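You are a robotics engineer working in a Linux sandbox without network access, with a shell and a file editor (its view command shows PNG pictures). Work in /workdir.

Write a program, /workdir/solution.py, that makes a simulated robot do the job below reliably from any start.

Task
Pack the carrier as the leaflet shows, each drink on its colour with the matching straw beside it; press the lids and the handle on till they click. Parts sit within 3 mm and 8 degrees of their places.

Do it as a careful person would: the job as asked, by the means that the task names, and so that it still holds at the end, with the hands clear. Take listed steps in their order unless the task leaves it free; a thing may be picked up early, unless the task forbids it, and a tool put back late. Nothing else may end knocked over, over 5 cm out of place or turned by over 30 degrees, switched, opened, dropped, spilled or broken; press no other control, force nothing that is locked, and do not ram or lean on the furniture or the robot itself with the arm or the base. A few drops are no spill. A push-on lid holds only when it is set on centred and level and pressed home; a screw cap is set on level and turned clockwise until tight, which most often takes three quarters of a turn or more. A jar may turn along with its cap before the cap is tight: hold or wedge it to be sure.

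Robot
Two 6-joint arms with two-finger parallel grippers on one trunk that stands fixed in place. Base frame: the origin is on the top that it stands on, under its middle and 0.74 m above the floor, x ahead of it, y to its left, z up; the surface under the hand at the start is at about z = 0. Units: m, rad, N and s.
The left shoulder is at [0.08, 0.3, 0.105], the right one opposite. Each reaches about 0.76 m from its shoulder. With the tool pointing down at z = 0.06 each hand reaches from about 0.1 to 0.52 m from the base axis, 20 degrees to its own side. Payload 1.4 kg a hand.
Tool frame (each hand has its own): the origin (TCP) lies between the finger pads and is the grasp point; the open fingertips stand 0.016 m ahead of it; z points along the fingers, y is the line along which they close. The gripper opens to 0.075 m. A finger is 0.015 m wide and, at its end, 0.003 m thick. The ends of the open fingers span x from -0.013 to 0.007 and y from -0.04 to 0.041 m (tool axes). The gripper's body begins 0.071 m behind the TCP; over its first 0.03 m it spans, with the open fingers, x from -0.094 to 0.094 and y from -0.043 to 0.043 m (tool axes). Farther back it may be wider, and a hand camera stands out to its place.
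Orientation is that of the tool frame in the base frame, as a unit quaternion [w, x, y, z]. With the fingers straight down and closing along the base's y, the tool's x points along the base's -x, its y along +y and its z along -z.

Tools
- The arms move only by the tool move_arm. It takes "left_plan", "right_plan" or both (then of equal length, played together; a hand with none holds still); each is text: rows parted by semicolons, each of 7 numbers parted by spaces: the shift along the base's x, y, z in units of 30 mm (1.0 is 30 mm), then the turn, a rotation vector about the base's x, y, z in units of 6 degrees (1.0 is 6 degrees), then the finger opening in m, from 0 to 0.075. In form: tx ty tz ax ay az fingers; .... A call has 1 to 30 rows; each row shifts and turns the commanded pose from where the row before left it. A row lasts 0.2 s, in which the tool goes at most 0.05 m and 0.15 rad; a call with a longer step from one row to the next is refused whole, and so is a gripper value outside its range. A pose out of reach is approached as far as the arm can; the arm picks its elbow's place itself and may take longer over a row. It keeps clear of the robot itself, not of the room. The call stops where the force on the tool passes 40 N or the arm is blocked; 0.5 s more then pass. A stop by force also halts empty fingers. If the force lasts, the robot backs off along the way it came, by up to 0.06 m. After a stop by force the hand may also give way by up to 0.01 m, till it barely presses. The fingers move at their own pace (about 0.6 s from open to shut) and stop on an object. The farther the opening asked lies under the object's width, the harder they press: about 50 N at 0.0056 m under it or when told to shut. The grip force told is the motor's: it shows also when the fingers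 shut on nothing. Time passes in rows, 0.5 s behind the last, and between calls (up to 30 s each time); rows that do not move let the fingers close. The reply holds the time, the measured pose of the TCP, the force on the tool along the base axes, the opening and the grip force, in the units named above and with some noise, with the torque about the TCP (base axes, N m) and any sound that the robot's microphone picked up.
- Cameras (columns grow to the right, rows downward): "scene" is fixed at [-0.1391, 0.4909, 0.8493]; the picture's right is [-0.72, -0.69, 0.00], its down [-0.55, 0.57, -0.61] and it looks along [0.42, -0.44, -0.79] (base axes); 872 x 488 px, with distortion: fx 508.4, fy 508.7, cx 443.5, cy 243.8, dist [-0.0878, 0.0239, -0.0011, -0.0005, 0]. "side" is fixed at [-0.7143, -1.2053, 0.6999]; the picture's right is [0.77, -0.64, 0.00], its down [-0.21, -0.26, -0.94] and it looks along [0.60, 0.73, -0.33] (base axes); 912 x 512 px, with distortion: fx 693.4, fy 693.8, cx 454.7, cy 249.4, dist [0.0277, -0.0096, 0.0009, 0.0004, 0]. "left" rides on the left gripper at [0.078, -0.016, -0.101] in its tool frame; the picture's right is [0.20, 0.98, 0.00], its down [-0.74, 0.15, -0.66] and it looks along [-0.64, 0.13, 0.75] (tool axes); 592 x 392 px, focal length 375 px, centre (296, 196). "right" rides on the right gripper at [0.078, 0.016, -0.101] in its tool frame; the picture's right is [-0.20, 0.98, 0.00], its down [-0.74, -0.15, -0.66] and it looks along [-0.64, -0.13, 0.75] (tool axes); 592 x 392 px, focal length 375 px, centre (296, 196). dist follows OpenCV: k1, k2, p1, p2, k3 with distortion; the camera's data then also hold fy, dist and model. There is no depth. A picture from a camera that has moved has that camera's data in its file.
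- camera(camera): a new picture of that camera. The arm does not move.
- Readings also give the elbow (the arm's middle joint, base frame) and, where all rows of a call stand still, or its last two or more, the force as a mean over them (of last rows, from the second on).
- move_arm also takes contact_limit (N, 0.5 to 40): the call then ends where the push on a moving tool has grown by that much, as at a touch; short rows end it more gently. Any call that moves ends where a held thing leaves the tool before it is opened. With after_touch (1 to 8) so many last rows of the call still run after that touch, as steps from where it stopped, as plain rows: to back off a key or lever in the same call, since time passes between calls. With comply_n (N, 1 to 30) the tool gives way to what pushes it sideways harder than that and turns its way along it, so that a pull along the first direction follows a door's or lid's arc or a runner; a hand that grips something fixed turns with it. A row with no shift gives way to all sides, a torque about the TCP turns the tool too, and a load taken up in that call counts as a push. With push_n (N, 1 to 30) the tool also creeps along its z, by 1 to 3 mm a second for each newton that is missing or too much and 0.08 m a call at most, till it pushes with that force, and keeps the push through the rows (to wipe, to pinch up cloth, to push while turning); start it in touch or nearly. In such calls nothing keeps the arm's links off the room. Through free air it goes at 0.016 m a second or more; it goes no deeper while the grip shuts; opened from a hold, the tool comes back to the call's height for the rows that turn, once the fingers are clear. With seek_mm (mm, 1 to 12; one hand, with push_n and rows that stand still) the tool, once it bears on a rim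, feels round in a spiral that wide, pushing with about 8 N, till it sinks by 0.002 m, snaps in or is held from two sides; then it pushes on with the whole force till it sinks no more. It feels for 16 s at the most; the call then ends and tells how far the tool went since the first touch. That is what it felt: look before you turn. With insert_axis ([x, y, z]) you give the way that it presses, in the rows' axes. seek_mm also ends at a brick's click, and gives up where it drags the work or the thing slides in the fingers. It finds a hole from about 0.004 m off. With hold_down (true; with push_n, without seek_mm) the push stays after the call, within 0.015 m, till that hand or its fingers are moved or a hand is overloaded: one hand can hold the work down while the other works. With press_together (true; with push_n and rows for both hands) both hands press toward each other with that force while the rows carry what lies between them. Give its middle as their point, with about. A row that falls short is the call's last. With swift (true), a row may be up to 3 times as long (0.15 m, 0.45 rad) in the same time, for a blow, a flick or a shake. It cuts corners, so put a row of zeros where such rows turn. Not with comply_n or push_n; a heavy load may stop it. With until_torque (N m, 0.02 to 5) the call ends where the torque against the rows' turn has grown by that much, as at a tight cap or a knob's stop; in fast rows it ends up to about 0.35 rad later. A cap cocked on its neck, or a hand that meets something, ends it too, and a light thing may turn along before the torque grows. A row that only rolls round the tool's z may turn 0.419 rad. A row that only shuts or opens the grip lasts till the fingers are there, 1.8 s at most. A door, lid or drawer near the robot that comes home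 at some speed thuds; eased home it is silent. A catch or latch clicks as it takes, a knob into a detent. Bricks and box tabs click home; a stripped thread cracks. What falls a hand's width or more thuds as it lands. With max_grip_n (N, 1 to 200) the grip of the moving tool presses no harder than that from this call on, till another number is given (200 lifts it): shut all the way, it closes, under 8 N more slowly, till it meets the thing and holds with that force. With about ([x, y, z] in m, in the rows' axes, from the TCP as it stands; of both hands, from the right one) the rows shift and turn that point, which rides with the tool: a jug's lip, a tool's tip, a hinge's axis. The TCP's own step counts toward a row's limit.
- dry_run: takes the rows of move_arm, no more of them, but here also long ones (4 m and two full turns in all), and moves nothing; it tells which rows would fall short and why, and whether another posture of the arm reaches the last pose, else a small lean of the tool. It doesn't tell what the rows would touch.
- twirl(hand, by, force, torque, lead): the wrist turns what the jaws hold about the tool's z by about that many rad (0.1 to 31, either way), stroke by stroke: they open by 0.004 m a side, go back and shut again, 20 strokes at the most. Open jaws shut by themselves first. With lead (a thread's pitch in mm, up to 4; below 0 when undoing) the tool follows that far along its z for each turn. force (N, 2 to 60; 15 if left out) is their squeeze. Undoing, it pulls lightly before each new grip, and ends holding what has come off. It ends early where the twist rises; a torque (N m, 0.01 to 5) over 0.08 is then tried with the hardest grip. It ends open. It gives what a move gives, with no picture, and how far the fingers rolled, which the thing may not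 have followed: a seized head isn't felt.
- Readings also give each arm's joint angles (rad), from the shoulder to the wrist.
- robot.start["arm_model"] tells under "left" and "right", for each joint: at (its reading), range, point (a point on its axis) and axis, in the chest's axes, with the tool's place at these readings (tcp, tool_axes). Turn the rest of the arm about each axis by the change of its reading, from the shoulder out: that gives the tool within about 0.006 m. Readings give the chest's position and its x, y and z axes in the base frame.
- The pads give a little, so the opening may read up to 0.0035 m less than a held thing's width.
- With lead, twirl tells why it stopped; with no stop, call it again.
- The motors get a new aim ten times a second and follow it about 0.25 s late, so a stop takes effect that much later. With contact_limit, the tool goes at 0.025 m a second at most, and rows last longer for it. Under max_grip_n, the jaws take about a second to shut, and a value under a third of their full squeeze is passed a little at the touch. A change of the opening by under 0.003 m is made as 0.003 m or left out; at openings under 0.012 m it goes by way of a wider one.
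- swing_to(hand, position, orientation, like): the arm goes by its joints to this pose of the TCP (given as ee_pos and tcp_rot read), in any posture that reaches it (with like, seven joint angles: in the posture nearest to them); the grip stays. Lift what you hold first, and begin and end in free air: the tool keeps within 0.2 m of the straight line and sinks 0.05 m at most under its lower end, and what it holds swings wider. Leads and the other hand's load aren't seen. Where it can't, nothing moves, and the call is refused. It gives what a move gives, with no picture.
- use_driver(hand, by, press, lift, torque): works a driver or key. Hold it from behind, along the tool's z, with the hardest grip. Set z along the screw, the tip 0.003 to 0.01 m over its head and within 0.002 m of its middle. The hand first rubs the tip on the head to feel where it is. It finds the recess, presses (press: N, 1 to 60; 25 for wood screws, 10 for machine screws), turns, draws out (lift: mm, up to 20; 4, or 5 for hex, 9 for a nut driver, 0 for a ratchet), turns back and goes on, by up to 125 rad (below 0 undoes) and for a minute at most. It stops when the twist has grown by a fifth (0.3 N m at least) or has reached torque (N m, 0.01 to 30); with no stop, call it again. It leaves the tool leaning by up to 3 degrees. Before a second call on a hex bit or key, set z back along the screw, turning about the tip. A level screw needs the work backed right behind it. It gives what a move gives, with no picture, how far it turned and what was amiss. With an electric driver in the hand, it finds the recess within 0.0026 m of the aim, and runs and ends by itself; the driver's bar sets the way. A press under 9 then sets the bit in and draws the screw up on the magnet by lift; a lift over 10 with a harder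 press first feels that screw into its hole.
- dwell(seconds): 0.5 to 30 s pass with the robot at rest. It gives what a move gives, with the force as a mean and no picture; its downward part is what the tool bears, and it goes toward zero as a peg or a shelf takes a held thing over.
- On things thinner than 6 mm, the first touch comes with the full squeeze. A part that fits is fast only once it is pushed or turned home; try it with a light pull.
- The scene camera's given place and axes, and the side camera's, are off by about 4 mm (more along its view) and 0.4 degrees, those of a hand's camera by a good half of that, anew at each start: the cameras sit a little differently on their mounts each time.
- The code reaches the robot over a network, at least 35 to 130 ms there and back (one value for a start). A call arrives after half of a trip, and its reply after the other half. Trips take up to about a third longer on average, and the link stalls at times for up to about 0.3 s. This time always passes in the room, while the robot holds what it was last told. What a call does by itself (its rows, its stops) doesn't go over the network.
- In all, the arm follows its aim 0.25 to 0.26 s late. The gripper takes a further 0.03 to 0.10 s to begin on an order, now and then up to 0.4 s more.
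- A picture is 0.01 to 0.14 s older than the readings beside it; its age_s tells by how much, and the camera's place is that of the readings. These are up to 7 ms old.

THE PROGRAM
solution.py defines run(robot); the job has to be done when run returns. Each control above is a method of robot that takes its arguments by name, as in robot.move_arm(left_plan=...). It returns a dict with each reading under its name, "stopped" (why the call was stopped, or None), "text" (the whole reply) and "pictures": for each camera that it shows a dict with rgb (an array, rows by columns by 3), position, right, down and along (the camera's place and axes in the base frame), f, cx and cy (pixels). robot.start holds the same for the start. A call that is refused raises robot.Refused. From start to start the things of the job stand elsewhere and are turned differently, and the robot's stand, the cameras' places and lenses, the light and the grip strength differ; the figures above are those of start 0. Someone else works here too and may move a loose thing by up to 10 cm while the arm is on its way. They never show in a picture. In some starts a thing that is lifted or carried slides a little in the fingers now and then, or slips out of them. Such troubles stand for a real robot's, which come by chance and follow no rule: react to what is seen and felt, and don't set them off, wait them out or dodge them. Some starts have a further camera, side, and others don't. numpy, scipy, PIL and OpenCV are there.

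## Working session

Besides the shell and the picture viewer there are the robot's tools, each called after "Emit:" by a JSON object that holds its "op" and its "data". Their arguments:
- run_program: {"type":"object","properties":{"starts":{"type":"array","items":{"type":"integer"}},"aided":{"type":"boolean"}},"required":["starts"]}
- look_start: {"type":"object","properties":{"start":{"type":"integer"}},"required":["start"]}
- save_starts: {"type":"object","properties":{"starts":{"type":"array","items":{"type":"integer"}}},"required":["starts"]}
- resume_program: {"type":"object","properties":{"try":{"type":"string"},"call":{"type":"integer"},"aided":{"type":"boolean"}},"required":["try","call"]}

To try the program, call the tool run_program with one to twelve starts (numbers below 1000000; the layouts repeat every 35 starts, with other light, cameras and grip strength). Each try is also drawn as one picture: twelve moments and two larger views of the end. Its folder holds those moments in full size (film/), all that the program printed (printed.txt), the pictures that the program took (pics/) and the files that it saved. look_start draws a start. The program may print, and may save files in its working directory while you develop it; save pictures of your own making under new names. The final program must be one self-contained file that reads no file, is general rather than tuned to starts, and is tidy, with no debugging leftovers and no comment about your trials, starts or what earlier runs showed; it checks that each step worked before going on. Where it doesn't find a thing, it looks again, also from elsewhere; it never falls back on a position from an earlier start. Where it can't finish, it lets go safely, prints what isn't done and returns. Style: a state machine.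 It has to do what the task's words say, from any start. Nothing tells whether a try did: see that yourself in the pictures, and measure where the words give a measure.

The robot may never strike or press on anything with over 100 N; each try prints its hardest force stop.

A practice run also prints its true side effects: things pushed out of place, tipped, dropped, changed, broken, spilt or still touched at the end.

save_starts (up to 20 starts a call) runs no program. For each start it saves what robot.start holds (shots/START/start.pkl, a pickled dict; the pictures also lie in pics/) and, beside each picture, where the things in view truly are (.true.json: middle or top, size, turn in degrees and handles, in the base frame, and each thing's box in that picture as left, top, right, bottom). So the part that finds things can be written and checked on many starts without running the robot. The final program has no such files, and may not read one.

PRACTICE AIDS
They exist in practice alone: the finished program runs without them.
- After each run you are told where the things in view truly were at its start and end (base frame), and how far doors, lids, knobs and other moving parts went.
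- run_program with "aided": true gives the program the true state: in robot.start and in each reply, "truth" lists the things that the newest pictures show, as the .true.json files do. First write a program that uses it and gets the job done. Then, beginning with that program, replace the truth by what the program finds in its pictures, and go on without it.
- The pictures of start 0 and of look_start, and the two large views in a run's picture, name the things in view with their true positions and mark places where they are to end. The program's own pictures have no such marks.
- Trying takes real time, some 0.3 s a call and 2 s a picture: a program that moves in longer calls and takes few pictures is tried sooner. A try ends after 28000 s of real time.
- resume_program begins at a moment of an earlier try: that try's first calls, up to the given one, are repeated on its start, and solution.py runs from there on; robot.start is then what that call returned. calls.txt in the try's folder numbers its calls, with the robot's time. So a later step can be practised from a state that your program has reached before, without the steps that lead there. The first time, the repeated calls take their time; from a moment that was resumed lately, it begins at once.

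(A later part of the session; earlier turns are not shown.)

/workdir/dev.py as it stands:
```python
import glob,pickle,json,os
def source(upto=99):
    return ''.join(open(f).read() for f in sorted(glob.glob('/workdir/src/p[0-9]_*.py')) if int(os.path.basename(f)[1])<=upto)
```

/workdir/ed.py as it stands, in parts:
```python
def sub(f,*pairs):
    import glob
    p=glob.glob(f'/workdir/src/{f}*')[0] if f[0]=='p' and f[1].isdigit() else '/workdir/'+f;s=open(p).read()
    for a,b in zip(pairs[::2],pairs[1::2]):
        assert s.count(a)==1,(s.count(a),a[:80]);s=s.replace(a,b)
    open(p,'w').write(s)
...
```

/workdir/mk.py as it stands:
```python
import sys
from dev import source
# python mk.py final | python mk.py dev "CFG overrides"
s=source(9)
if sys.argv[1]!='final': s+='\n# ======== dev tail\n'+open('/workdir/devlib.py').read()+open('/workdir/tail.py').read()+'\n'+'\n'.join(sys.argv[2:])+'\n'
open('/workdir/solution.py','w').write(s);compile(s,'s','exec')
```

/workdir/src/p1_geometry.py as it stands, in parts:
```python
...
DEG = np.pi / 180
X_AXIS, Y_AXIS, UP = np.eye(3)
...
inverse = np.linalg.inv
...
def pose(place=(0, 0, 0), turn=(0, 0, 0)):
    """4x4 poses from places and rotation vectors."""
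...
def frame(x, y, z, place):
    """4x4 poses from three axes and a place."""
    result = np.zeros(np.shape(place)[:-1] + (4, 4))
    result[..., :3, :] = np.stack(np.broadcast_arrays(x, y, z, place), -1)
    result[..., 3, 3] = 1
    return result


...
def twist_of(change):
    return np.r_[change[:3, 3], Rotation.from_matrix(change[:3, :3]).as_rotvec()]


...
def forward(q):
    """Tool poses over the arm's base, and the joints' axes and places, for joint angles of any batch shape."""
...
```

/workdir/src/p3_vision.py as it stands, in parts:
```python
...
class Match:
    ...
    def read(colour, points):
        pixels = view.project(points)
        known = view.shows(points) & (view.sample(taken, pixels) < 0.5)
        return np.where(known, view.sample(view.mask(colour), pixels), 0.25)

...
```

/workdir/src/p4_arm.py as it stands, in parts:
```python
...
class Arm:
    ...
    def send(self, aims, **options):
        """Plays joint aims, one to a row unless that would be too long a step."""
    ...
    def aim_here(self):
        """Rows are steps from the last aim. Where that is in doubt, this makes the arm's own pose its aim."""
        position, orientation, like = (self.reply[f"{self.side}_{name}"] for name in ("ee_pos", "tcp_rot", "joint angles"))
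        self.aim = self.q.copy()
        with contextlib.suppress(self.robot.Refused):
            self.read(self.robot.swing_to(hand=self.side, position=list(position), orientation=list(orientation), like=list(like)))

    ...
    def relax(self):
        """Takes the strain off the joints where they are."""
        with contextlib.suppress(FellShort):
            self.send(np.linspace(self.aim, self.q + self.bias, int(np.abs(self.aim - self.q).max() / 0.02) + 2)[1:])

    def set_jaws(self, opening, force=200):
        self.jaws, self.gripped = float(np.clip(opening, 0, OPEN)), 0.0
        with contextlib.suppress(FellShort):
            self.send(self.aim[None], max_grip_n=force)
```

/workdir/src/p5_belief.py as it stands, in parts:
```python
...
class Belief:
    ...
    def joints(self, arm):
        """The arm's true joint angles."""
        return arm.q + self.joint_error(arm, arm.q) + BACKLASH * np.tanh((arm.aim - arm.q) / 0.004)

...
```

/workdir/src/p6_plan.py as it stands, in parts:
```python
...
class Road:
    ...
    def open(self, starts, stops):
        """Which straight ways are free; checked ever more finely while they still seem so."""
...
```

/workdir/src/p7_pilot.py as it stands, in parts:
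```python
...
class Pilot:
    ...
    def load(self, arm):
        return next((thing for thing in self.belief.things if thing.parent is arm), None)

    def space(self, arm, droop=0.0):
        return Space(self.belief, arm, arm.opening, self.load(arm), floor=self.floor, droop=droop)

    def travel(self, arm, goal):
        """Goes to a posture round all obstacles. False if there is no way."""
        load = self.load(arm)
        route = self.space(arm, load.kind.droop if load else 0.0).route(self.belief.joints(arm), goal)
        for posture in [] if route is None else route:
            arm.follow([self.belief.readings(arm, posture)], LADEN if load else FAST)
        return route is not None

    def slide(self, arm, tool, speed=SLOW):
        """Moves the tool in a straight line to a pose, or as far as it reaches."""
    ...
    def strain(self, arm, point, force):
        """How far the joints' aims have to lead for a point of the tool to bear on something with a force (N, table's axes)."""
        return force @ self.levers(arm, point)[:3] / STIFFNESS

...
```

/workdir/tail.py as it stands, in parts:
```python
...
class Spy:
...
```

```bash
cd /workdir && cat > an77.py <<'E'
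from rp import *
import re
np.set_printoptions(precision=1,suppress=True,linewidth=200)
# bias over time in logged runs
for d in sorted(glob.glob('runs/02[4-9]_*')+glob.glob('runs/03[0-5]_*')):
    fs=sorted(glob.glob(d+'/st/*_APPROACH.pkl'))
    if not fs: continue
    B=[]
    for f in fs:
        try:j=load(f)['job']
        except Exception as e: continue
        B.append([a.bias for a in j.arms])
    if not B: continue
    B=np.array(B).reshape(-1,6)*1000
    t=open(d+'/log.txt').read()
    print(d[5:],B.min(0),B.max(0),'BLOCK' if 'was blocked' in t else '','FORCE' if 'force on' in t else '','SHORT' if 'fell short' in t else '',flush=True)
E
OMP_NUM_THREADS=1 timeout 550 python an77.py
```

```text
024_start60 [  0.   -9.2 -13.2  -2.4  -4.1  -7.2] [2.8 8.9 1.6 0.3 0.  3.1]   
024_start61 [-2.3 -6.3 -4.7 -6.6 -1.3 -3.6] [ 3.4 -1.7  5.  -0.   2.2  1.8]   
024_start63 [ -5.7 -12.9 -10.6  -3.7  -0.9  -5.1] [ 0.  -2.  -2.   2.4  5.4  1.2]   
024_start64 [-2.3 -8.5 -2.  -4.8 -2.5 -6.8] [0.6 1.4 7.7 2.3 0.9 4. ]   
024_start65 [ -3.7 -11.2 -12.9  -2.7  -1.9  -7. ] [ 2.5  0.5 -2.   0.8  0.5  4.5]   
024_start66 [ -0.   -8.4  -2.  -10.2  -0.9  -3.3] [ 2.4  0.1 -2.  -0.   3.8  4.7]   
024_start67 [-0.4 -6.2 -2.  -6.1 -5.6 -3.2] [ 0.5 -2.  -1.  -0.   3.6  9.1]   
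024_start68 [ -1.3 -10.8  -4.4  -7.   -2.4  -3. ] [ 0.3 -0.8  1.   1.7  7.   7.2]   
024_start69 [ -1.1 -10.8  -2.  -11.1  -2.7  -4.7] [ 2.3 -2.   1.6  1.1  5.1  1.6]   
024_start70 [ -0.8  -7.7 -14.4  -2.1  -2.3  -2.2] [ 1.5  2.8 -2.   2.9  0.   4.2]   
024_start71 [-1.7 -6.2 -9.2 -2.7 -1.2 -6.9] [ 0.5  2.  -2.   5.   3.6  4.2]   
026_start73 [-3.2 -8.4 -6.3 -4.6 -1.4 -7.2] [ 2.6  1.  -2.   2.5  2.6  4.6]   
026_start80 [-4.6 -8.1 -2.5 -1.8 -1.4 -6.5] [ 0.2  2.7 -2.   5.1  2.6  3. ]   
026_start85 [ -0.  -11.3  -4.8  -8.6  -2.8  -4.2] [ 1.  -1.9 15.9 -0.   5.7  2.6]   
026_start86 [ -1.8  -6.1  -3.3 -10.3  -0.5  -6.3] [-0.   5.5 -2.  -0.   5.5  2.1]   
026_start88 [-0.  -9.6 -3.1 -8.9 -0.5 -0.5] [ 3.3 -1.6 -2.   2.5  1.6  5.8]   
026_start89 [ -1.  -12.1  -5.7 -11.8  -0.   -1.7] [ 2.7 -1.9  7.9  0.1  3.   3.1]   
026_start90 [ 0.  -8.3 -3.6 -2.6 -3.7 -0.8] [ 5.4 -2.  -2.   4.8  1.4  7.6]   
026_start91 [ 0.  -7.3 -2.  -8.9 -1.5 -2.9] [ 1.4 -1.2  0.6 -0.   0.3  8.3]   
026_start92 [-2.1 -9.5 -4.6 -5.5 -0.8 -2. ] [ 0.1 -1.9 -2.  -0.   4.1  4.1]   
026_start93 [-0.8 -9.  -5.3 -3.2 -2.3 -3.2] [ 0.6 -0.1 -1.7  3.6  3.2  4.6]   
027_start100 [-2.3 -7.5 -7.8 -4.2 -3.  -5.1] [ 0.  -1.4  3.   3.5  1.8  3.4]   
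027_start101 [-0.  -9.3 -9.7 -4.9 -0.  -2.1] [ 2.  -2.   7.1  0.9  3.5  3.5]   
027_start102 [ -1.  -10.   -9.3 -10.4  -4.7  -4.2] [0.9 3.5 7.8 2.1 1.3 3.2]   
027_start103 [-1.6 -7.5 -3.3 -4.5 -0.9 -1.8] [ 2.4 -2.  -0.6 -0.   2.2  6.1]   
027_start104 [-5.5 -7.9 -8.4 -8.4 -3.3 -6. ] [ 0.  -0.5  5.5  0.4  5.6  0.3]   
027_start80 [ -6.2 -10.9  -9.1  -0.2  -1.6  -8.5] [ 0.4 -2.  -2.   4.5  2.6  1.8]   
027_start94 [-11.6  -6.7 -11.8  -4.7  -4.9 -14.3] [ 0.   2.8 -0.6 -0.   5.7  4.1]   
027_start95 [ -1.5 -11.4  -2.   -7.   -0.3  -3.6] [ 1.7 -0.2  1.   1.6  0.8  3.4]   
027_start96 [-1.4 -8.8 -9.  -4.4 -6.4 -5.5] [ 2.3  3.8 -2.   0.9  3.7  3.4]   
027_start97 [ -1.  -17.   -2.   -4.6  -3.7  -2.9] [ 2.4 -0.6 -0.1 -0.   0.6  4. ]   
027_start98 [ -2.3 -13.7  -2.9  -3.3  -2.5  -3.8] [ 3.9 -1.9 -1.3  3.9  5.4  5.4]   
027_start99 [ -3.1 -14.4  -6.9  -6.4  -2.6  -7.1] [ 1.5  3.9 -2.  -0.   1.4  2.6]   
028_start105 [-24.3 -45.6  -2.  -16.2  -0.9 -21.9] [-0.  -2.  46.1 -0.  22.   1.8]   
028_start106 [ -2.2  -8.9 -14.2  -5.6  -0.2  -6.3] [ 0.8  1.6 -0.7  4.3  1.3  4.7]   
028_start107 [ -1.7 -10.5  -5.1  -4.4  -1.1  -3.4] [ 1.1  1.  -0.8  2.4  5.1  6. ]   
028_start108 [ -0.8  -5.3  -2.  -10.5  -1.9  -1.2] [-0.   5.   1.7 -0.   5.3  6.7]   
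028_start109 [  0.  -24.2 -14.   -9.7  -1.4  -5.2] [ 6.3 -0.5 19.9 -0.   2.7  5.3]   
028_start110 [-0.7 -9.3 -3.4 -4.2 -1.  -2.7] [ 1.9 -1.9 -2.  -0.   1.8  6. ]   
028_start111 [-2.8 -8.7 -6.9 -2.7 -3.7 -2.8] [ 2.8 -2.  -2.   2.6  1.1  2.9]   
028_start112 [ 0.  -5.5 -3.2 -6.7 -1.6 -0. ] [ 1.9  2.2 -2.   1.3  2.6  4.7]   
028_start113 [-0.5 -8.1 -6.1 -4.4 -2.  -2.4] [2.2 6.3 1.  2.7 1.7 3.9]   
028_start114 [ -8.6 -34.7  -7.7 -22.6 -10.8 -14.8] [ 1.3 -1.6 40.   3.   0.5  3.3]   
028_start115 [ -7.4 -10.9  -3.7  -7.1  -2.5  -5.2] [0.  2.9 5.1 3.  3.6 1.2]   
028_start94 [-1.9 -8.8 -2.2 -2.9 -4.9 -2.9] [ 8.  -0.6  2.9  0.4  3.   6.1]   
029_start112 [-3.3 -6.5 -2.  -4.2 -1.2 -3.8] [ 0.  -0.5 -1.3  1.8  3.  -0. ]   
029_start116 [ -1.6 -10.5 -17.2   0.   -1.4  -3.1] [-0.   5.1 -2.   4.7  2.7  3.1]   
029_start117 [-0.1 -7.8 -9.5 -2.9 -3.5 -1.9] [ 1.7 -0.1 -2.   2.3  4.9  7.1]   
029_start118 [ -0.  -11.5  -3.7  -9.1  -0.5  -7.1] [ 3.5  0.5 -0.9  0.5  1.9  2.9]   
029_start119 [ -1.6 -13.7  -8.7 -16.7  -1.5  -4.1] [ 1.3 -2.  -2.   0.3  3.8  3.3]   
029_start120 [ -3.5 -11.9  -4.6  -5.1  -3.4  -2.5] [ 1.3 -2.   8.3  0.6  1.9  1.7]   
029_start121 [ -8.2 -13.7  -2.   -9.4  -2.4  -5.2] [ 0.  -0.   0.9 -0.   3.7  1. ]   
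029_start123 [-0.  -8.1 -6.1 -2.6 -6.5 -5.3] [ 3.5  0.9 -2.   1.9  0.   7. ]   
029_start124 [ -8.4 -19.5  -5.7 -11.4  -1.1  -1.5] [ 1.4 -2.   9.9  2.5  6.5  8.1]   
029_start125 [-0.  -8.3 -5.  -3.6 -4.3 -1.2] [ 4.1 -2.   1.5  0.9  2.3  8.8]   
029_start126 [-0.4 -9.5 -2.  -1.  -1.9 -4.4] [ 4.8 -2.   0.7  4.   6.9 12.4]   
030_start125 [ 0.  -4.9 -1.4  0.  -3.9  2.4] [ 4.1 -2.7  1.5  0.7  0.6  8.8]   
031_start125 [ 0.  -5.1  1.2  0.  -3.9  0.7] [ 4.1 -4.9  1.5  0.7  0.6  8.8]   
032_start125 [ 0.  -4.9 -4.3  0.  -3.9  6.9] [ 4.1 -2.9  1.5  0.7  0.6  8.8]   
035_start139 [ 0.  -9.7 -6.9 -8.  -2.7 -7.1] [ 2.9  2.8 11.8  1.2  7.   2.7]   
035_start146 [ -4.4 -20.7  -5.8 -10.5  -3.3 -12.9] [ 0.  -2.  13.9 15.   2.8  2.2]   
```

```bash
cd /workdir && cat > an78.py <<'E'
from rp import *
np.set_printoptions(precision=0,suppress=True,linewidth=200)
for d in sys.argv[1:]:
    calls=pickle.load(open(f'runs/{d}/calls.pkl','rb'))
    print(d)
    last={}
    for f in sorted(glob.glob(f'runs/{d}/st/0*.pkl')):
        j=load(f)['job']
        for a in j.arms:
            if a.side not in last or np.abs(a.bias-last[a.side]).max()>0.008:
                print('  ',os.path.basename(f),a.side,'bias',a.bias*1000,'q',a.q/DEG,j.task and j.task.name);last[a.side]=a.bias.copy()
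E
OMP_NUM_THREADS=1 timeout 550 python an78.py 028_start105 028_start114 028_start109 035_start146; grep -n "TEXT\|SETBACK" runs/028_start105/log.txt runs/028_start114/log.txt runs/028_start109/log.txt | grep -v "heard: snap" | cut -c1-250
```

```text
028_start105
   0000_RAISE.pkl left bias [-0. -2. -2. -0. -0. -0.] q [-1. 25. 75. 80. -1. -1.] None
   0000_RAISE.pkl right bias [-0. -2. -2. -0. -0. -0.] q [ 0. 25. 73. 82.  1.  1.] None
   0159_LIFT.pkl right bias [-11.  -2.  -2.  -6.   0.  -7.] q [ 17.  -5. 134.  16.   3.   1.] lid of the yellow drink
   0178_INSERT.pkl right bias [-11. -20.  11.  -6.   0. -10.] q [ 45.  33.  63.  48.  11. -13.] lid of the yellow drink
   0215_LIFT.pkl right bias [-14. -31.  11.  -4.   0. -17.] q [ 25. -15. 138.  37.   5.  -6.] lid of the pink drink
   0261_LIFT.pkl right bias [-24. -10.  -3.  -1.  14. -31.] q [ -5. -24. 144.  40.  20. -48.] lid of the blue drink
   0278_INSERT.pkl right bias [-24. -30.  -3. -14.  16. -27.] q [59. 32. 62. 58.  5. -2.] lid of the blue drink
   0329_INSERT.pkl right bias [-24. -30.   4.  -9.  22. -19.] q [ 56.  19.  80.  62.  14. -32.] lid of the green drink
   0423_INSERT.pkl right bias [-24. -33.  21. -12.  21. -10.] q [42. 35. 53. 42.  8. -3.] yellow straw
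   0446_LIFT.pkl right bias [-24. -24.  21. -12.  15. -10.] q [ 1. 16. 84. 53.  4.  1.] pink straw
   0507_WITHDRAW.pkl right bias [-24. -45.  44. -15.  18.  -5.] q [66. 29. 56. 58.  1.  8.] blue straw
   0541_LIFT.pkl right bias [-24. -33.  46. -15.  18. -11.] q [13. 26. 77. 58.  4. -2.] green straw
   0566_INSERT.pkl right bias [-21. -36.  32. -15.  10.  -7.] q [63. 12. 84. 68. -6. 47.] green straw
   0602_LIFT.pkl right bias [-21. -25.  17. -13.   7.  -8.] q [-16.  -2. 103.  52.   9. -16.] handle
   0622_INSERT.pkl right bias [-21. -34.  20. -13.  15.  -9.] q [ 49.  28.  58.  66.  15. -23.] handle
028_start114
   0000_RAISE.pkl left bias [-0. -2. -2. -0. -0. -0.] q [-0. 25. 79. 77. -1. -1.] None
   0000_RAISE.pkl right bias [-0. -2. -2. -0. -0. -0.] q [12. 26. 74. 81.  1. 12.] None
   0179_INSERT.pkl right bias [ -1.  -9.  -2.   3.  -2. -10.] q [42. 37. 54. 67. -5. 18.] lid of the green drink
   0304_INSERT.pkl right bias [ -8. -22.   5.  -4.  -4. -13.] q [58. 39. 52. 65.  3.  3.] lid of the yellow drink
   0404_INSERT.pkl right bias [ -8. -23.  18.  -5. -11. -12.] q [34. 29. 56. 63.  5. -4.] green straw
   0422_LIFT.pkl right bias [ -9. -17.  18. -18.  -8. -13.] q [ 12.  -4. 119.  11.  -9.   9.] pink straw
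   0444_INSERT.pkl right bias [ -9. -35.  36. -18.  -8.  -8.] q [54. 39. 52. 34.  3.  2.] pink straw
   0527_LIFT.pkl right bias [-10. -19.  33. -23.  -9. -15.] q [ -7.  -9. 112.  45.   4.  -4.] handle
   0550_INSERT.pkl right bias [-10. -29.  36. -23.  -9. -11.] q [ 53.  32.  54.  67. -18.  41.] handle
028_start109
   0000_RAISE.pkl left bias [-0. -2. -2. -0. -0. -0.] q [-1. 25. 76. 79. -1. -1.] None
   0000_RAISE.pkl right bias [-0. -2. -2. -0. -0. -0.] q [12. 26. 74. 82.  1. 12.] None
   0079_INSERT.pkl left bias [  2. -19.  -2.  -2.   1.  -5.] q [-39.  36.  61.  69.   0.  -6.] green drink
   0121_LIFT.pkl left bias [  6. -10.  -2.  -2.   1.  -0.] q [ 40.  -9. 123.  53.   2.  -5.] blue drink
   0154_LIFT.pkl left bias [  4. -16.   7.  -2.  -1.   2.] q [-55.  49.  59.  44.  -4.   4.] lid of the pink drink
   0202_INSERT.pkl left bias [  4. -19.  17. -10.  -1.   4.] q [-39.  31.  65.  66.   9. -31.] lid of the green drink
   0484_INSERT.pkl right bias [  1.  -0. -14.  -2.   2.   1.] q [62. 41. 48. 51.  6. -7.] yellow straw
035_start146
   0000_RAISE.pkl left bias [-0. -2. -2. -0. -0. -0.] q [-1. 25. 76. 80. -1. -1.] None
   0000_RAISE.pkl right bias [-0. -2. -2. -0. -0. -0.] q [ 1. 26. 74. 82.  1. -0.] None
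   0156_INSERT.pkl left bias [ -2.  -7.  -4. -11.   0.   0.] q [-58.  33.  65.  59.  -3.   8.] blue drink
   0207_LIFT.pkl right bias [ -1. -14.   2.   1.  -3.  -7.] q [ 13. -14. 138.  41.  -4.   8.] lid of the green drink
   0376_INSERT.pkl right bias [ -1. -21.  14.   2.  -3.  -9.] q [46. 34. 52. 56. -4. -0.] pink straw
   0411_INSERT.pkl right bias [ -4. -16.  14.  15.  -1.  -8.] q [ 11.  15.  94.  65.  16. 102.] green straw
   0431_LIFT.pkl right bias [ -4. -13.  14.   4.  -0. -12.] q [-10.  21.  82.  54.  -4.   1.] yellow straw
runs/028_start105/log.txt:106:   TEXT stopped in row 9 (left hand): the held thing left the tool; the commanded pose is now the measured one ['stopped in row 9 (left hand): the held thing left the tool; the commanded pose is now the measured one']
runs/028_start105/log.txt:108:SETBACK the part has left the fingers
runs/028_start114/log.txt:221:   TEXT stopped in row 7 (left hand): the held thing left the tool; the commanded pose is now the measured one ['heard: thud', 'stopped in row 7 (left hand): the held thing left the tool; the commanded pose is now the me
runs/028_start114/log.txt:222:SETBACK the part has left the fingers
runs/028_start114/log.txt:656:SETBACK the part isn't where it was
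```

```bash
cd /workdir && python - <<'E'
import glob,os
cams=[l.split() for l in open('runs/034_start146/calls.txt') if 'camera' in l]
pics=[os.path.basename(f)[:-5] for f in sorted(glob.glob('runs/034_start146/pics/*.json')) if not os.path.basename(f).startswith('000')]
print(len(cams),len(pics))
print([(c[0],p) for c,p in zip(cams,pics)][38:75])
E
sed -n 220,245p runs/034_start146/calls.txt | tr '\n' ';'; grep -c "" runs/034_start146/calls.txt
```

```text
159 159
[('124', '151_left'), ('129', '157_left'), ('132', '160_left'), ('134', '163_left'), ('140', '169_left'), ('143', '173_left'), ('148', '179_right'), ('150', '181_right'), ('152', '183_right'), ('163', '195_right'), ('167', '199_right'), ('169', '201_right'), ('183', '216_right'), ('193', '227_right'), ('196', '230_right'), ('198', '233_right'), ('200', '235_right'), ('206', '241_right'), ('208', '243_right'), ('210', '245_right'), ('215', '251_right'), ('218', '254_right'), ('220', '257_right'), ('222', '259_right'), ('236', '274_right'), ('238', '276_right'), ('240', '278_right'), ('251', '289_right'), ('254', '293_right'), ('256', '295_right'), ('262', '301_right'), ('271', '311_right'), ('274', '314_right'), ('276', '316_right'), ('278', '318_right'), ('288', '329_right'), ('291', '332_right')]
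220 348.3 s camera;221 350.6 s move_arm;222 350.7 s camera;223 352.1 s move_arm;224 353.1 s move_arm;225 356.2 s move_arm;226 357.4 s move_arm;227 358.3 s move_arm;228 359.1 s swing_to;229 359.9 s move_arm;230 360.8 s swing_to;231 361.8 s move_arm;232 362.6 s move_arm;233 363.5 s swing_to;234 364.9 s move_arm;235 366.7 s move_arm;236 366.8 s camera;237 369.4 s move_arm;238 369.5 s camera;239 372.1 s move_arm;240 372.2 s camera;241 373.3 s move_arm;242 374.1 s move_arm;243 374.9 s move_arm;244 375.8 s move_arm;245 376.7 s move_arm;638
```

```bash
cd /workdir && grep -n -B6 -A6 "SETBACK" runs/035_start146/log.txt | cut -c1-220; ls runs/035_start146/st | grep -v look | head -40 | tr '\n' ' '; sed -n 1,60p src/p1_geometry.py | head -5; grep -n "def forward" -A22 src/p1_geometry.py
```

```text
302-     ice pack n 81 sup 1.00 nis 0 [ 0.2  0.1 -0.1] [0.1 0.  0.1]
303-  look 38 left 0.3s part blue drink seen 1 true [238. 332.  46.] tilt 0 yaw -94.0 err-vs-host [-0.1 -0.2  0.8] missing [] unknown 0
304-  settle 1 steps [-2.5 -2.1 -2.6] [-0.2  0.6  0.1] -> [-1.1 -0.5  0. ] [0.3 0.  0.1] 0.8
305-LIFT call 119 t 195 blue drink left lean 22 grip (0, 0, 72)  op 51.7
306-   TEXT stopped in row 8 (left hand): the held thing left the tool; the commanded pose is now the measured one ['stopped in row 8 (left hand): the held thing left the tool; the commanded pose is now the measured one'
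307-   send 9 tcp [246.9 334.6 117.3] lag [0. 0. 0. 0. 0. 0.] F [0.4 0.  0.5] op 13.3
308:SETBACK the part has left the fingers
309-RECOVER call 120 t 198 blue drink left lean 22 grip (0, 0, 72)  op 13.3
310-SURVEY call 123 t 203 blue drink left lean 22 grip (0, 0, 72)  op 72.2
311-     blue drink n 158 sup 0.97 nis 1 [-4.9  9.4  3.8] [-0.  0.  0.]
312-  SHIFT blue drink table [-4.7  9.5  3.8] [0. 0. 0.]
313-     ice pack n 27 sup 1.00 nis 1 [0.5 0.3 0.5] [ 0.  -0.1  0. ]
314-  look 39 right 0.3s part blue drink seen 1 true [236. 342.  46.] tilt 0 yaw -83.0 err-vs-host [-0.6 -0.1  0.9] missing [] unknown 0
0000_RAISE.pkl 0004_SURVEY.pkl 0006_SURVEY.pkl 0008_SURVEY.pkl 0012_SURVEY.pkl 0014_SURVEY.pkl 0016_SURVEY.pkl 0018_SURVEY.pkl 0020_SURVEY.pkl 0022_SURVEY.pkl 0024_SURVEY.pkl 0026_SURVEY.pkl 0028_APPROACH.pkl 0028_CHOOSE.pkl 0028_SURVEY.pkl 0035_GRASP.pkl 0038_LIFT.pkl 0040_CARRY.pkl 0042_ALIGN.pkl 0051_INSERT.pkl 0054_RELEASE.pkl 0056_CHECK.pkl 0057_APPROACH.pkl 0057_CHOOSE.pkl 0057_SURVEY.pkl 0063_GRASP.pkl 0069_LIFT.pkl 0071_CARRY.pkl 0074_ALIGN.pkl 0080_INSERT.pkl 0083_RELEASE.pkl 0085_CHECK.pkl 0086_APPROACH.pkl 0086_CHOOSE.pkl 0086_SURVEY.pkl 0092_GRASP.pkl 0095_LIFT.pkl 0097_CARRY.pkl 0099_ALIGN.pkl 0103_INSERT.pkl """Pack the drinks carrier as its leaflet shows.

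The hand cameras' pictures are matched against outlines of the known parts. One Kalman filter turns
the matches into the poses of all parts and a calibration of both arms. Grips and routes are planned
against that belief, and a state machine takes the parts in the leaflet's order, checking each step.
158:def forward(q):
159-    """Tool poses over the arm's base, and the joints' axes and places, for joint angles of any batch shape."""
160-    sin, cos = np.sin(q)[..., None], np.cos(q)[..., None]
161-    out = cos[..., 0, :] * X_AXIS + sin[..., 0, :] * Y_AXIS
162-    side = np.cross(UP, out)
163-
164-    def pitched(angle):
165-        return np.sin(angle)[..., None] * out + np.cos(angle)[..., None] * UP
166-
167-    _, upper, fore, wrist = np.moveaxis(np.cumsum(q[..., :4] * [0, 1, 1, 1], -1), -1, 0)
168-    shoulder = SHOULDER_OUT * out
169-    elbow = shoulder + UPPER_ARM * pitched(upper)
170-    bend = elbow + FOREARM * pitched(fore) + FOREARM_RISE * pitched(fore - np.pi / 2)
171-    swivel = bend + WRIST * pitched(wrist)
172-    under = pitched(wrist + np.pi / 2)
173-    z = cos[..., 4, :] * pitched(wrist) + sin[..., 4, :] * side
174-    x = cos[..., 5, :] * under + sin[..., 5, :] * np.cross(z, under)
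175-    axes = np.stack([UP + 0 * out, side, side, side, -under, z], -2)
176-    places = np.stack([0 * out, shoulder, elbow, bend, swivel, swivel], -2)
177-    return frame(x, np.cross(z, x), z, swivel + HAND * z + CRANK * x), axes, places
178-
179-
180-def backward(tool):
```

```bash
cd /workdir && cat > hook3.py <<'E'
def run(robot):
    spy=Spy(robot)
    d=load('/workdir/runs/035_start146/st/0120_RECOVER.pkl',spy);job=d['job'];L,R=job.arms if job.arms[0].side=='left' else job.arms[::-1]
    def probe(tag):
        for a in (L,R):
            a0=a.aim.copy();qs=[]
            for s in (1,-1):
                w=np.array([1,-1,-1,1,1,1])*0.035*s
                a.send(np.array([a0+w,a0+w,a0+w*.66,a0+w*.33,a0,a0]));qs.append(a.q.copy())
            m=np.mean(qs,0);T,T0=forward(m)[0],forward(a0)[0]
            print(tag,a.side,'dq',(m-a0)*1000,'mm',(T-T0)[:3,3]*1000,'mrad',twist_of(T@inverse(T0))[3:]*1000)
    L.jaws=0.075
    L.send(np.array([L.aim-0.1*np.eye(6)[1],L.aim-0.2*np.eye(6)[1]]))
    probe('after drop')
    R.aim_here();probe('R resync')
    L.aim_here();probe('L resync')
    b=job.belief;tool=frame(-X_AXIS,Y_AXIS,-UP,np.array([0.24,-0.52,0.06]))
    sp=job.pilot.space(R);print(job.pilot.travel(R,sp.joints(tool)));R.set_jaws(0,25)
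    probe('over table')
    job.pilot.slide(R,pose(-0.045*UP)@tool)
    st=job.pilot.strain(R,np.zeros(3),-UP);a0=R.aim.copy()
    try:
        for f in np.arange(5,75,5):
            R.send(np.linspace(R.aim,a0+f*st,4)[1:])
    except Blocked as e:print(f,e,spy.F)
    R.relax();job.pilot.slide(R,tool)
    probe('after block')
    R.aim_here();L.aim_here();probe('resync')
E
python mk.py dev "$(cat hook3.py)"; sed -n 118,122p runs/035_start146/calls.txt
```

```text
118 192.9 s move_arm
119 194.6 s move_arm
120 197.7 s move_arm
121 198.5 s move_arm
122 199.7 s move_arm
```

Emit:
{"op": "resume_program", "data": {"try": "035_start146", "call": 120, "aided": true}}

```text
start 146: the program ran to its end; ended at 271 s after 43 calls; force stops 1, the hardest at 40 N; side effects: none; picture: runs/036_start146/film.png
truly, at the start (base frame, m): cup carrier middle [0.352, -0.038, 0.022], turned -93.0 degrees; jelly drink middle [0.23, 0.217, 0.046], turned -94.0 degrees; wide straw middle [0.47, -0.335, 0.078], turned -90.0 degrees; jelly drink middle [0.323, 0.326, 0.046], turned -94.0 degrees; wide straw middle [0.47, -0.245, 0.078], turned -90.0 degrees; jelly drink middle [0.315, 0.211, 0.046], turned -94.0 degrees; wide straw middle [0.47, -0.38, 0.078], turned -90.0 degrees; jelly drink middle [0.238, 0.332, 0.046], turned -94.0 degrees; wide straw middle [0.47, -0.29, 0.078], turned -90.0 degrees; tall ice pack middle [0.418, 0.319, 0.038], turned -94.0 degrees; syrup bottle middle [0.41, 0.204, 0.039], turned -94.0 degrees; drink lid middle [0.265, -0.257, 0.014], turned -90.0 degrees; drink lid middle [0.265, -0.345, 0.014], turned -90.0 degrees; drink lid middle [0.36, -0.257, 0.014], turned -90.0 degrees; drink lid middle [0.36, -0.345, 0.014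], turned -90.0 degrees; carrier handle middle [0.38, -0.43, 0.074], turned -90.0 degrees
truly, at the end (base frame, m): cup carrier middle [0.352, -0.038, 0.022], turned -93.0 degrees; jelly drink middle [0.398, 0.022, 0.05], turned -127.0 degrees; wide straw middle [0.47, -0.335, 0.078], turned -90.0 degrees; jelly drink middle [0.391, -0.1, 0.05], turned -143.0 degrees; wide straw middle [0.47, -0.245, 0.078], turned -90.0 degrees; jelly drink middle [0.312, 0.026, 0.05], turned -112.0 degrees; wide straw middle [0.47, -0.38, 0.078], turned -90.0 degrees; jelly drink middle [0.236, 0.342, 0.046], turned -83.0 degrees; wide straw middle [0.47, -0.29, 0.078], turned -90.0 degrees; tall ice pack middle [0.418, 0.319, 0.038], turned -94.0 degrees; syrup bottle middle [0.41, 0.204, 0.039], turned -94.0 degrees; drink lid middle [0.265, -0.257, 0.014], turned -90.0 degrees; drink lid middle [0.265, -0.345, 0.014], turned -90.0 degrees; drink lid middle [0.36, -0.257, 0.014], turned -90.0 degrees; drink lid middle [0.36, -0.345, 0.014], turned -90.0 degrees; carrier handle middle [0.38, -0.43, 0.074], turned -90.0 degrees
after drop left dq [ 7.2 -1.8  6.  -3.4 -5.8  5.5] mm [-0.5  0.4 -1.5] mrad [-2.8  1.9 -0.2]
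after drop right dq [ 4.5  6.9 -1.3 12.3  2.5  8.2] mm [ 1.7  1.6 -4. ] mrad [19.2  3.3  2.7]
R resync left dq [ 7.   2.2  5.7 -4.5 -4.5  4.2] mm [-0.   0.6 -1.9] mrad [-2.5  4.1  1.3]
R resync right dq [ 1.1  1.1  2.9  3.6 -0.5  0.9] mm [ 0.   0.6 -2.2] mrad [6.5 3.8 0.2]
L resync left dq [ 2.2  0.1 -0.   4.2 -2.9  2.5] mm [-1.  -0.1 -0.4] mrad [-1.9  4.7 -1.3]
L resync right dq [ 1.8  2.9  1.8  1.2 -2.4 -1.6] mm [ 0.3 -0.2 -1.9] mrad [3.5 5.5 0.5]
True
over table left dq [ 3.  -0.2  1.5  3.3 -7.5  3. ] mm [-1.  -0.7 -0.8] mrad [-5.9  4.6 -3.1]
over table right dq [ 1.4 -2.5  5.9 -0.8  2.   1.6] mm [-0.6  1.6 -0.6] mrad [ 3.1  0.5 -0.4]
45 the right arm stopped in row 1 (right hand): the force on the tool passed its limit at 40 N (the readings are from after the stop); the commanded pose is now the measured one [0.3 0.4 4.3]
after block left dq [  1.9   6.8  11.5  -7.7 -19.2  -2. ] mm [ 0.5 -2.9 -4.4] mrad [-18.9   8.2  -5.3]
after block right dq [-2.3  8.9 21.1 -5.9  9.6 -0.9] mm [-3.2  4.4 -7.4] mrad [23.8 10.6 -1.4]
resync left dq [-0.1  1.1  3.6  3.9 -0.1 -0.7] mm [-1.5 -0.2 -1.6] mrad [-1.2  8.5  0.4]
resync right dq [-3.6  3.4 -1.4  2.8  0.6 -2.9] mm [-1.  -0.4 -0.5] mrad [ 3.9  3.  -0.7]
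```

```bash
cd /workdir && cp -r src src_bak13 && cat > e26.py <<'E'
from ed import sub
sub('p4','''        self.gripped = 0.0      # the least width of a held part
''','''        self.gripped = 0.0      # the least width of a held part
        self.adrift = False     # whether the robot's aim may differ from the one kept here
''',
'''        """Rows are steps from the last aim. Where that is in doubt, this makes the arm's own pose its aim."""
        position, orientation, like = (self.reply[f"{self.side}_{name}"] for name in ("ee_pos", "tcp_rot", "joint angles"))
        self.aim = self.q.copy()
        with contextlib.suppress(self.robot.Refused):
            self.read(self.robot.swing_to(hand=self.side, position=list(position), orientation=list(orientation), like=list(like)))
''','''        """Rows are steps from the last aim. Where that is in doubt, this makes the arm's own pose its aim."""
        position, orientation, like = (self.reply[f"{self.side}_{name}"] for name in ("ee_pos", "tcp_rot", "joint angles"))
        self.read(self.reply)
        self.aim, self.adrift = self.q.copy(), True
        with contextlib.suppress(self.robot.Refused):
            self.read(self.robot.swing_to(hand=self.side, position=list(position), orientation=list(orientation), like=list(like)))
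            self.adrift = False
''')
sub('p7','''        load = self.load(arm)
        route =''','''        if arm.adrift:
            arm.aim_here()
        load = self.load(arm)
        route =''')
sub('p8','''            except (Blocked, np.linalg.LinAlgError) as trouble:
''','''            except (Blocked, np.linalg.LinAlgError) as trouble:
                for arm in self.arms:
                    arm.adrift = True       # a stop resets the aims of both arms
''')
E
python e26.py && diff -r src src_bak13; cat ed.py
```

```text
diff -r src/p4_arm.py src_bak13/p4_arm.py
36d35
<         self.adrift = False     # whether the robot's aim may differ from the one kept here
88,89c87
<         self.read(self.reply)
<         self.aim, self.adrift = self.q.copy(), True
---
>         self.aim = self.q.copy()
92d89
<             self.adrift = False
diff -r src/p7_pilot.py src_bak13/p7_pilot.py
33,34d32
<         if arm.adrift:
<             arm.aim_here()
diff -r src/p8_job.py src_bak13/p8_job.py
72,73d71
<                 for arm in self.arms:
<                     arm.adrift = True       # a stop resets the aims of both arms
def sub(f,*pairs):
    import glob
    p=glob.glob(f'/workdir/src/{f}*')[0] if f[0]=='p' and f[1].isdigit() else '/workdir/'+f;s=open(p).read()
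    for a,b in zip(pairs[::2],pairs[1::2]):
        assert s.count(a)==1,(s.count(a),a[:80]);s=s.replace(a,b)
    open(p,'w').write(s)
def cut(f,start,end,new):
    import glob
    p=glob.glob(f'/workdir/src/{f}*')[0] if f[0]=='p' and f[1].isdigit() else '/workdir/'+f;s=open(p).read()
    assert s.count(start)==1,(s.count(start),start);i=s.index(start);j=len(s) if end is None else s.index(end,i+1);open(p,'w').write(s[:i]+new+s[j:])
```

```bash
cd /workdir && python mk.py dev "MAX_REC=25" "RESUME='/workdir/runs/035_start146/st/0120_RECOVER.pkl'" "Arm.adrift=True" "STOP_STEP=3" && tail -5 solution.py
```

```text
MAX_REC=25
RESUME='/workdir/runs/035_start146/st/0120_RECOVER.pkl'
Arm.adrift=True
STOP_STEP=3
```

Emit:
{"op": "resume_program", "data": {"try": "035_start146", "call": 120, "aided": true}}

```text
start 146: the program ran to its end; ended at 441 s after 164 calls; force stops 0; side effects: none; picture: runs/037_start146/film.png
truly, at the start (base frame, m): cup carrier middle [0.352, -0.038, 0.022], turned -93.0 degrees; jelly drink middle [0.23, 0.217, 0.046], turned -94.0 degrees; wide straw middle [0.47, -0.335, 0.078], turned -90.0 degrees; jelly drink middle [0.323, 0.326, 0.046], turned -94.0 degrees; wide straw middle [0.47, -0.245, 0.078], turned -90.0 degrees; jelly drink middle [0.315, 0.211, 0.046], turned -94.0 degrees; wide straw middle [0.47, -0.38, 0.078], turned -90.0 degrees; jelly drink middle [0.238, 0.332, 0.046], turned -94.0 degrees; wide straw middle [0.47, -0.29, 0.078], turned -90.0 degrees; tall ice pack middle [0.418, 0.319, 0.038], turned -94.0 degrees; syrup bottle middle [0.41, 0.204, 0.039], turned -94.0 degrees; drink lid middle [0.265, -0.257, 0.014], turned -90.0 degrees; drink lid middle [0.265, -0.345, 0.014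], turned -90.0 degrees; drink lid middle [0.36, -0.257, 0.014], turned -90.0 degrees; drink lid middle [0.36, -0.345, 0.014], turned -90.0 degrees; carrier handle middle [0.38, -0.43, 0.074], turned -90.0 degrees
truly, at the end (base frame, m): cup carrier middle [0.352, -0.038, 0.022], turned -93.0 degrees; jelly drink middle [0.398, 0.022, 0.05], turned -127.0 degrees; wide straw middle [0.47, -0.335, 0.078], turned -90.0 degrees; jelly drink middle [0.391, -0.1, 0.05], turned -143.0 degrees; wide straw middle [0.47, -0.245, 0.078], turned -90.0 degrees; jelly drink middle [0.312, 0.026, 0.05], turned -112.0 degrees; wide straw middle [0.47, -0.38, 0.078], turned -90.0 degrees; jelly drink middle [0.306, -0.095, 0.05], turned 169.0 degrees; wide straw middle [0.47, -0.29, 0.078], turned -90.0 degrees; tall ice pack middle [0.418, 0.319, 0.038], turned -94.0 degrees; syrup bottle middle [0.41, 0.204, 0.039], turned -94.0 degrees; drink lid middle [0.391, -0.1, 0.097], turned -78.0 degrees; drink lid middle [0.312, 0.026, 0.097], turned -63.0 degrees; drink lid middle [0.398, 0.022, 0.097], turned -19.0 degrees; drink lid middle [0.306, -0.095, 0.097], turned -78.0 degrees; carrier handle middle [0.38, -0.43, 0.074], turned -90.0 degrees
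not done: bottle
not done: ice pack
not done: green straw
not done: blue straw
not done: yellow straw
not done: pink straw
not done: handle
done 8 calls 284 looks 80
```

```bash
cd /workdir && grep -c swing runs/037_start146/calls.txt; for r in 035 037; do echo $r; grep -A30 "^GRASP.*lid" runs/${r}_start146/log.txt | grep "^GRASP\|settle" | grep -A1 "^GRASP" | grep -v "^--" | cut -c1-150; done; cat src/p1_geometry.py | head -30
```

```text
2
035
GRASP call 170 t 286 lid of the pink drink right lean 22 grip (0, 0, 28)  op 58.9
  settle 1 steps [-0.1 -0.6  1.6] [-0.5 -0.9  0.4] -> [ 0.2 -0.5  1.5] [-0.3 -0.8  0.2] 1.0
GRASP call 200 t 328 lid of the green drink right lean 15 grip (0, 0, 28)  op 58.9
  settle 5 steps [ 0.2 -2.3  2. ] [-0.4 -0.8  0.2] -> [-0.4  0.5  1. ] [ 0.1  0.3 -0.2] 0.8
GRASP call 230 t 370 lid of the yellow drink right lean 15 grip (0, 0, 28)  op 58.9
  settle 3 steps [-2.6 -2.1  1.4] [ 0.  -0.  -0.2] -> [ 0.3 -0.1  0.6] [ 0.3 -0.1  0.1] 0.4
GRASP call 265 t 418 lid of the blue drink right lean 15 grip (0, 0, 28)  op 58.9
  settle 0 steps [-0.4 -0.7 -0.8] [ 0.  -0.2 -0.2] -> [-0.4 -0.7 -0.8] [ 0.  -0.2 -0.2] 0.9
037
GRASP call 167 t 277 lid of the pink drink right lean 22 grip (0, 0, 28)  op 58.9
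  settle 5 steps [-1.  -1.8  0.5] [-0.1 -0.5  0. ] -> [ 1.6 -0.  -0.1] [ 0.5 -0.5  0. ] 1.0
GRASP call 201 t 325 lid of the green drink right lean 15 grip (0, 0, 28)  op 58.9
  settle 3 steps [-1.  -1.4 -0.1] [-0.3 -0.5  0.1] -> [ 1.  -0.1  0.7] [ 0.1 -0.4 -0.1] 0.7
GRASP call 231 t 366 lid of the yellow drink right lean 15 grip (0, 0, 28)  op 58.9
  settle 1 steps [-1.3  1.6 -0.7] [-0.2 -0.2  0.1] -> [ 1.1  0.9 -0.2] [-0.2 -0.4  0.1] 0.9
GRASP call 262 t 411 lid of the blue drink right lean 15 grip (0, 0, 28)  op 58.9
  settle 0 steps [-0.5 -0.2 -0.9] [-0.2  0.2 -0. ] -> [-0.5 -0.2 -0.9] [-0.2  0.2 -0. ] 0.6
"""Pack the drinks carrier as its leaflet shows.

The hand cameras' pictures are matched against outlines of the known parts. One Kalman filter turns
the matches into the poses of all parts and a calibration of both arms. Grips and routes are planned
against that belief, and a state machine takes the parts in the leaflet's order, checking each step.
Lengths are in metres and angles in radians, except where a table says millimetres or degrees.
"""
import contextlib
import itertools
from dataclasses import dataclass, field
from enum import Enum

import cv2
import numpy as np
from scipy.ndimage import gaussian_filter1d, maximum_filter1d
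from scipy.spatial import ConvexHull, cKDTree
from scipy.spatial.transform import Rotation

MM = 0.001
DEG = np.pi / 180
X_AXIS, Y_AXIS, UP = np.eye(3)
RANDOM = np.random.default_rng(0)
norm = np.linalg.norm
inverse = np.linalg.inv


# ---------------------------------------------------------------- poses and solids

def pose(place=(0, 0, 0), turn=(0, 0, 0)):
    """4x4 poses from places and rotation vectors."""
```

```bash
cd /workdir && python mk.py final && cp solution.py final_v4.py && cp -r src src_bak14 && wc -l solution.py && grep -n "open(\|pickle\|truth\|start [0-9]\|TODO\|debug" solution.py; (python -m pyflakes solution.py 2>&1 || true) | head; awk 'length>160' solution.py | wc -l
```

```text
2055 solution.py
1330:    def open(self, starts, stops):
1349:        paths += [np.vstack([parents[k], q[k]]) for k in rows[self.open(tips[rows], q[rows])]]
1364:                for k in np.nonzero(self.open(out[a], back[b]))[0]:
1375:            here += 1 + np.nonzero(np.r_[True, self.open(np.broadcast_to(path[here], ahead.shape), ahead)])[0][-1]
python3.13: No module named pyflakes
1
```

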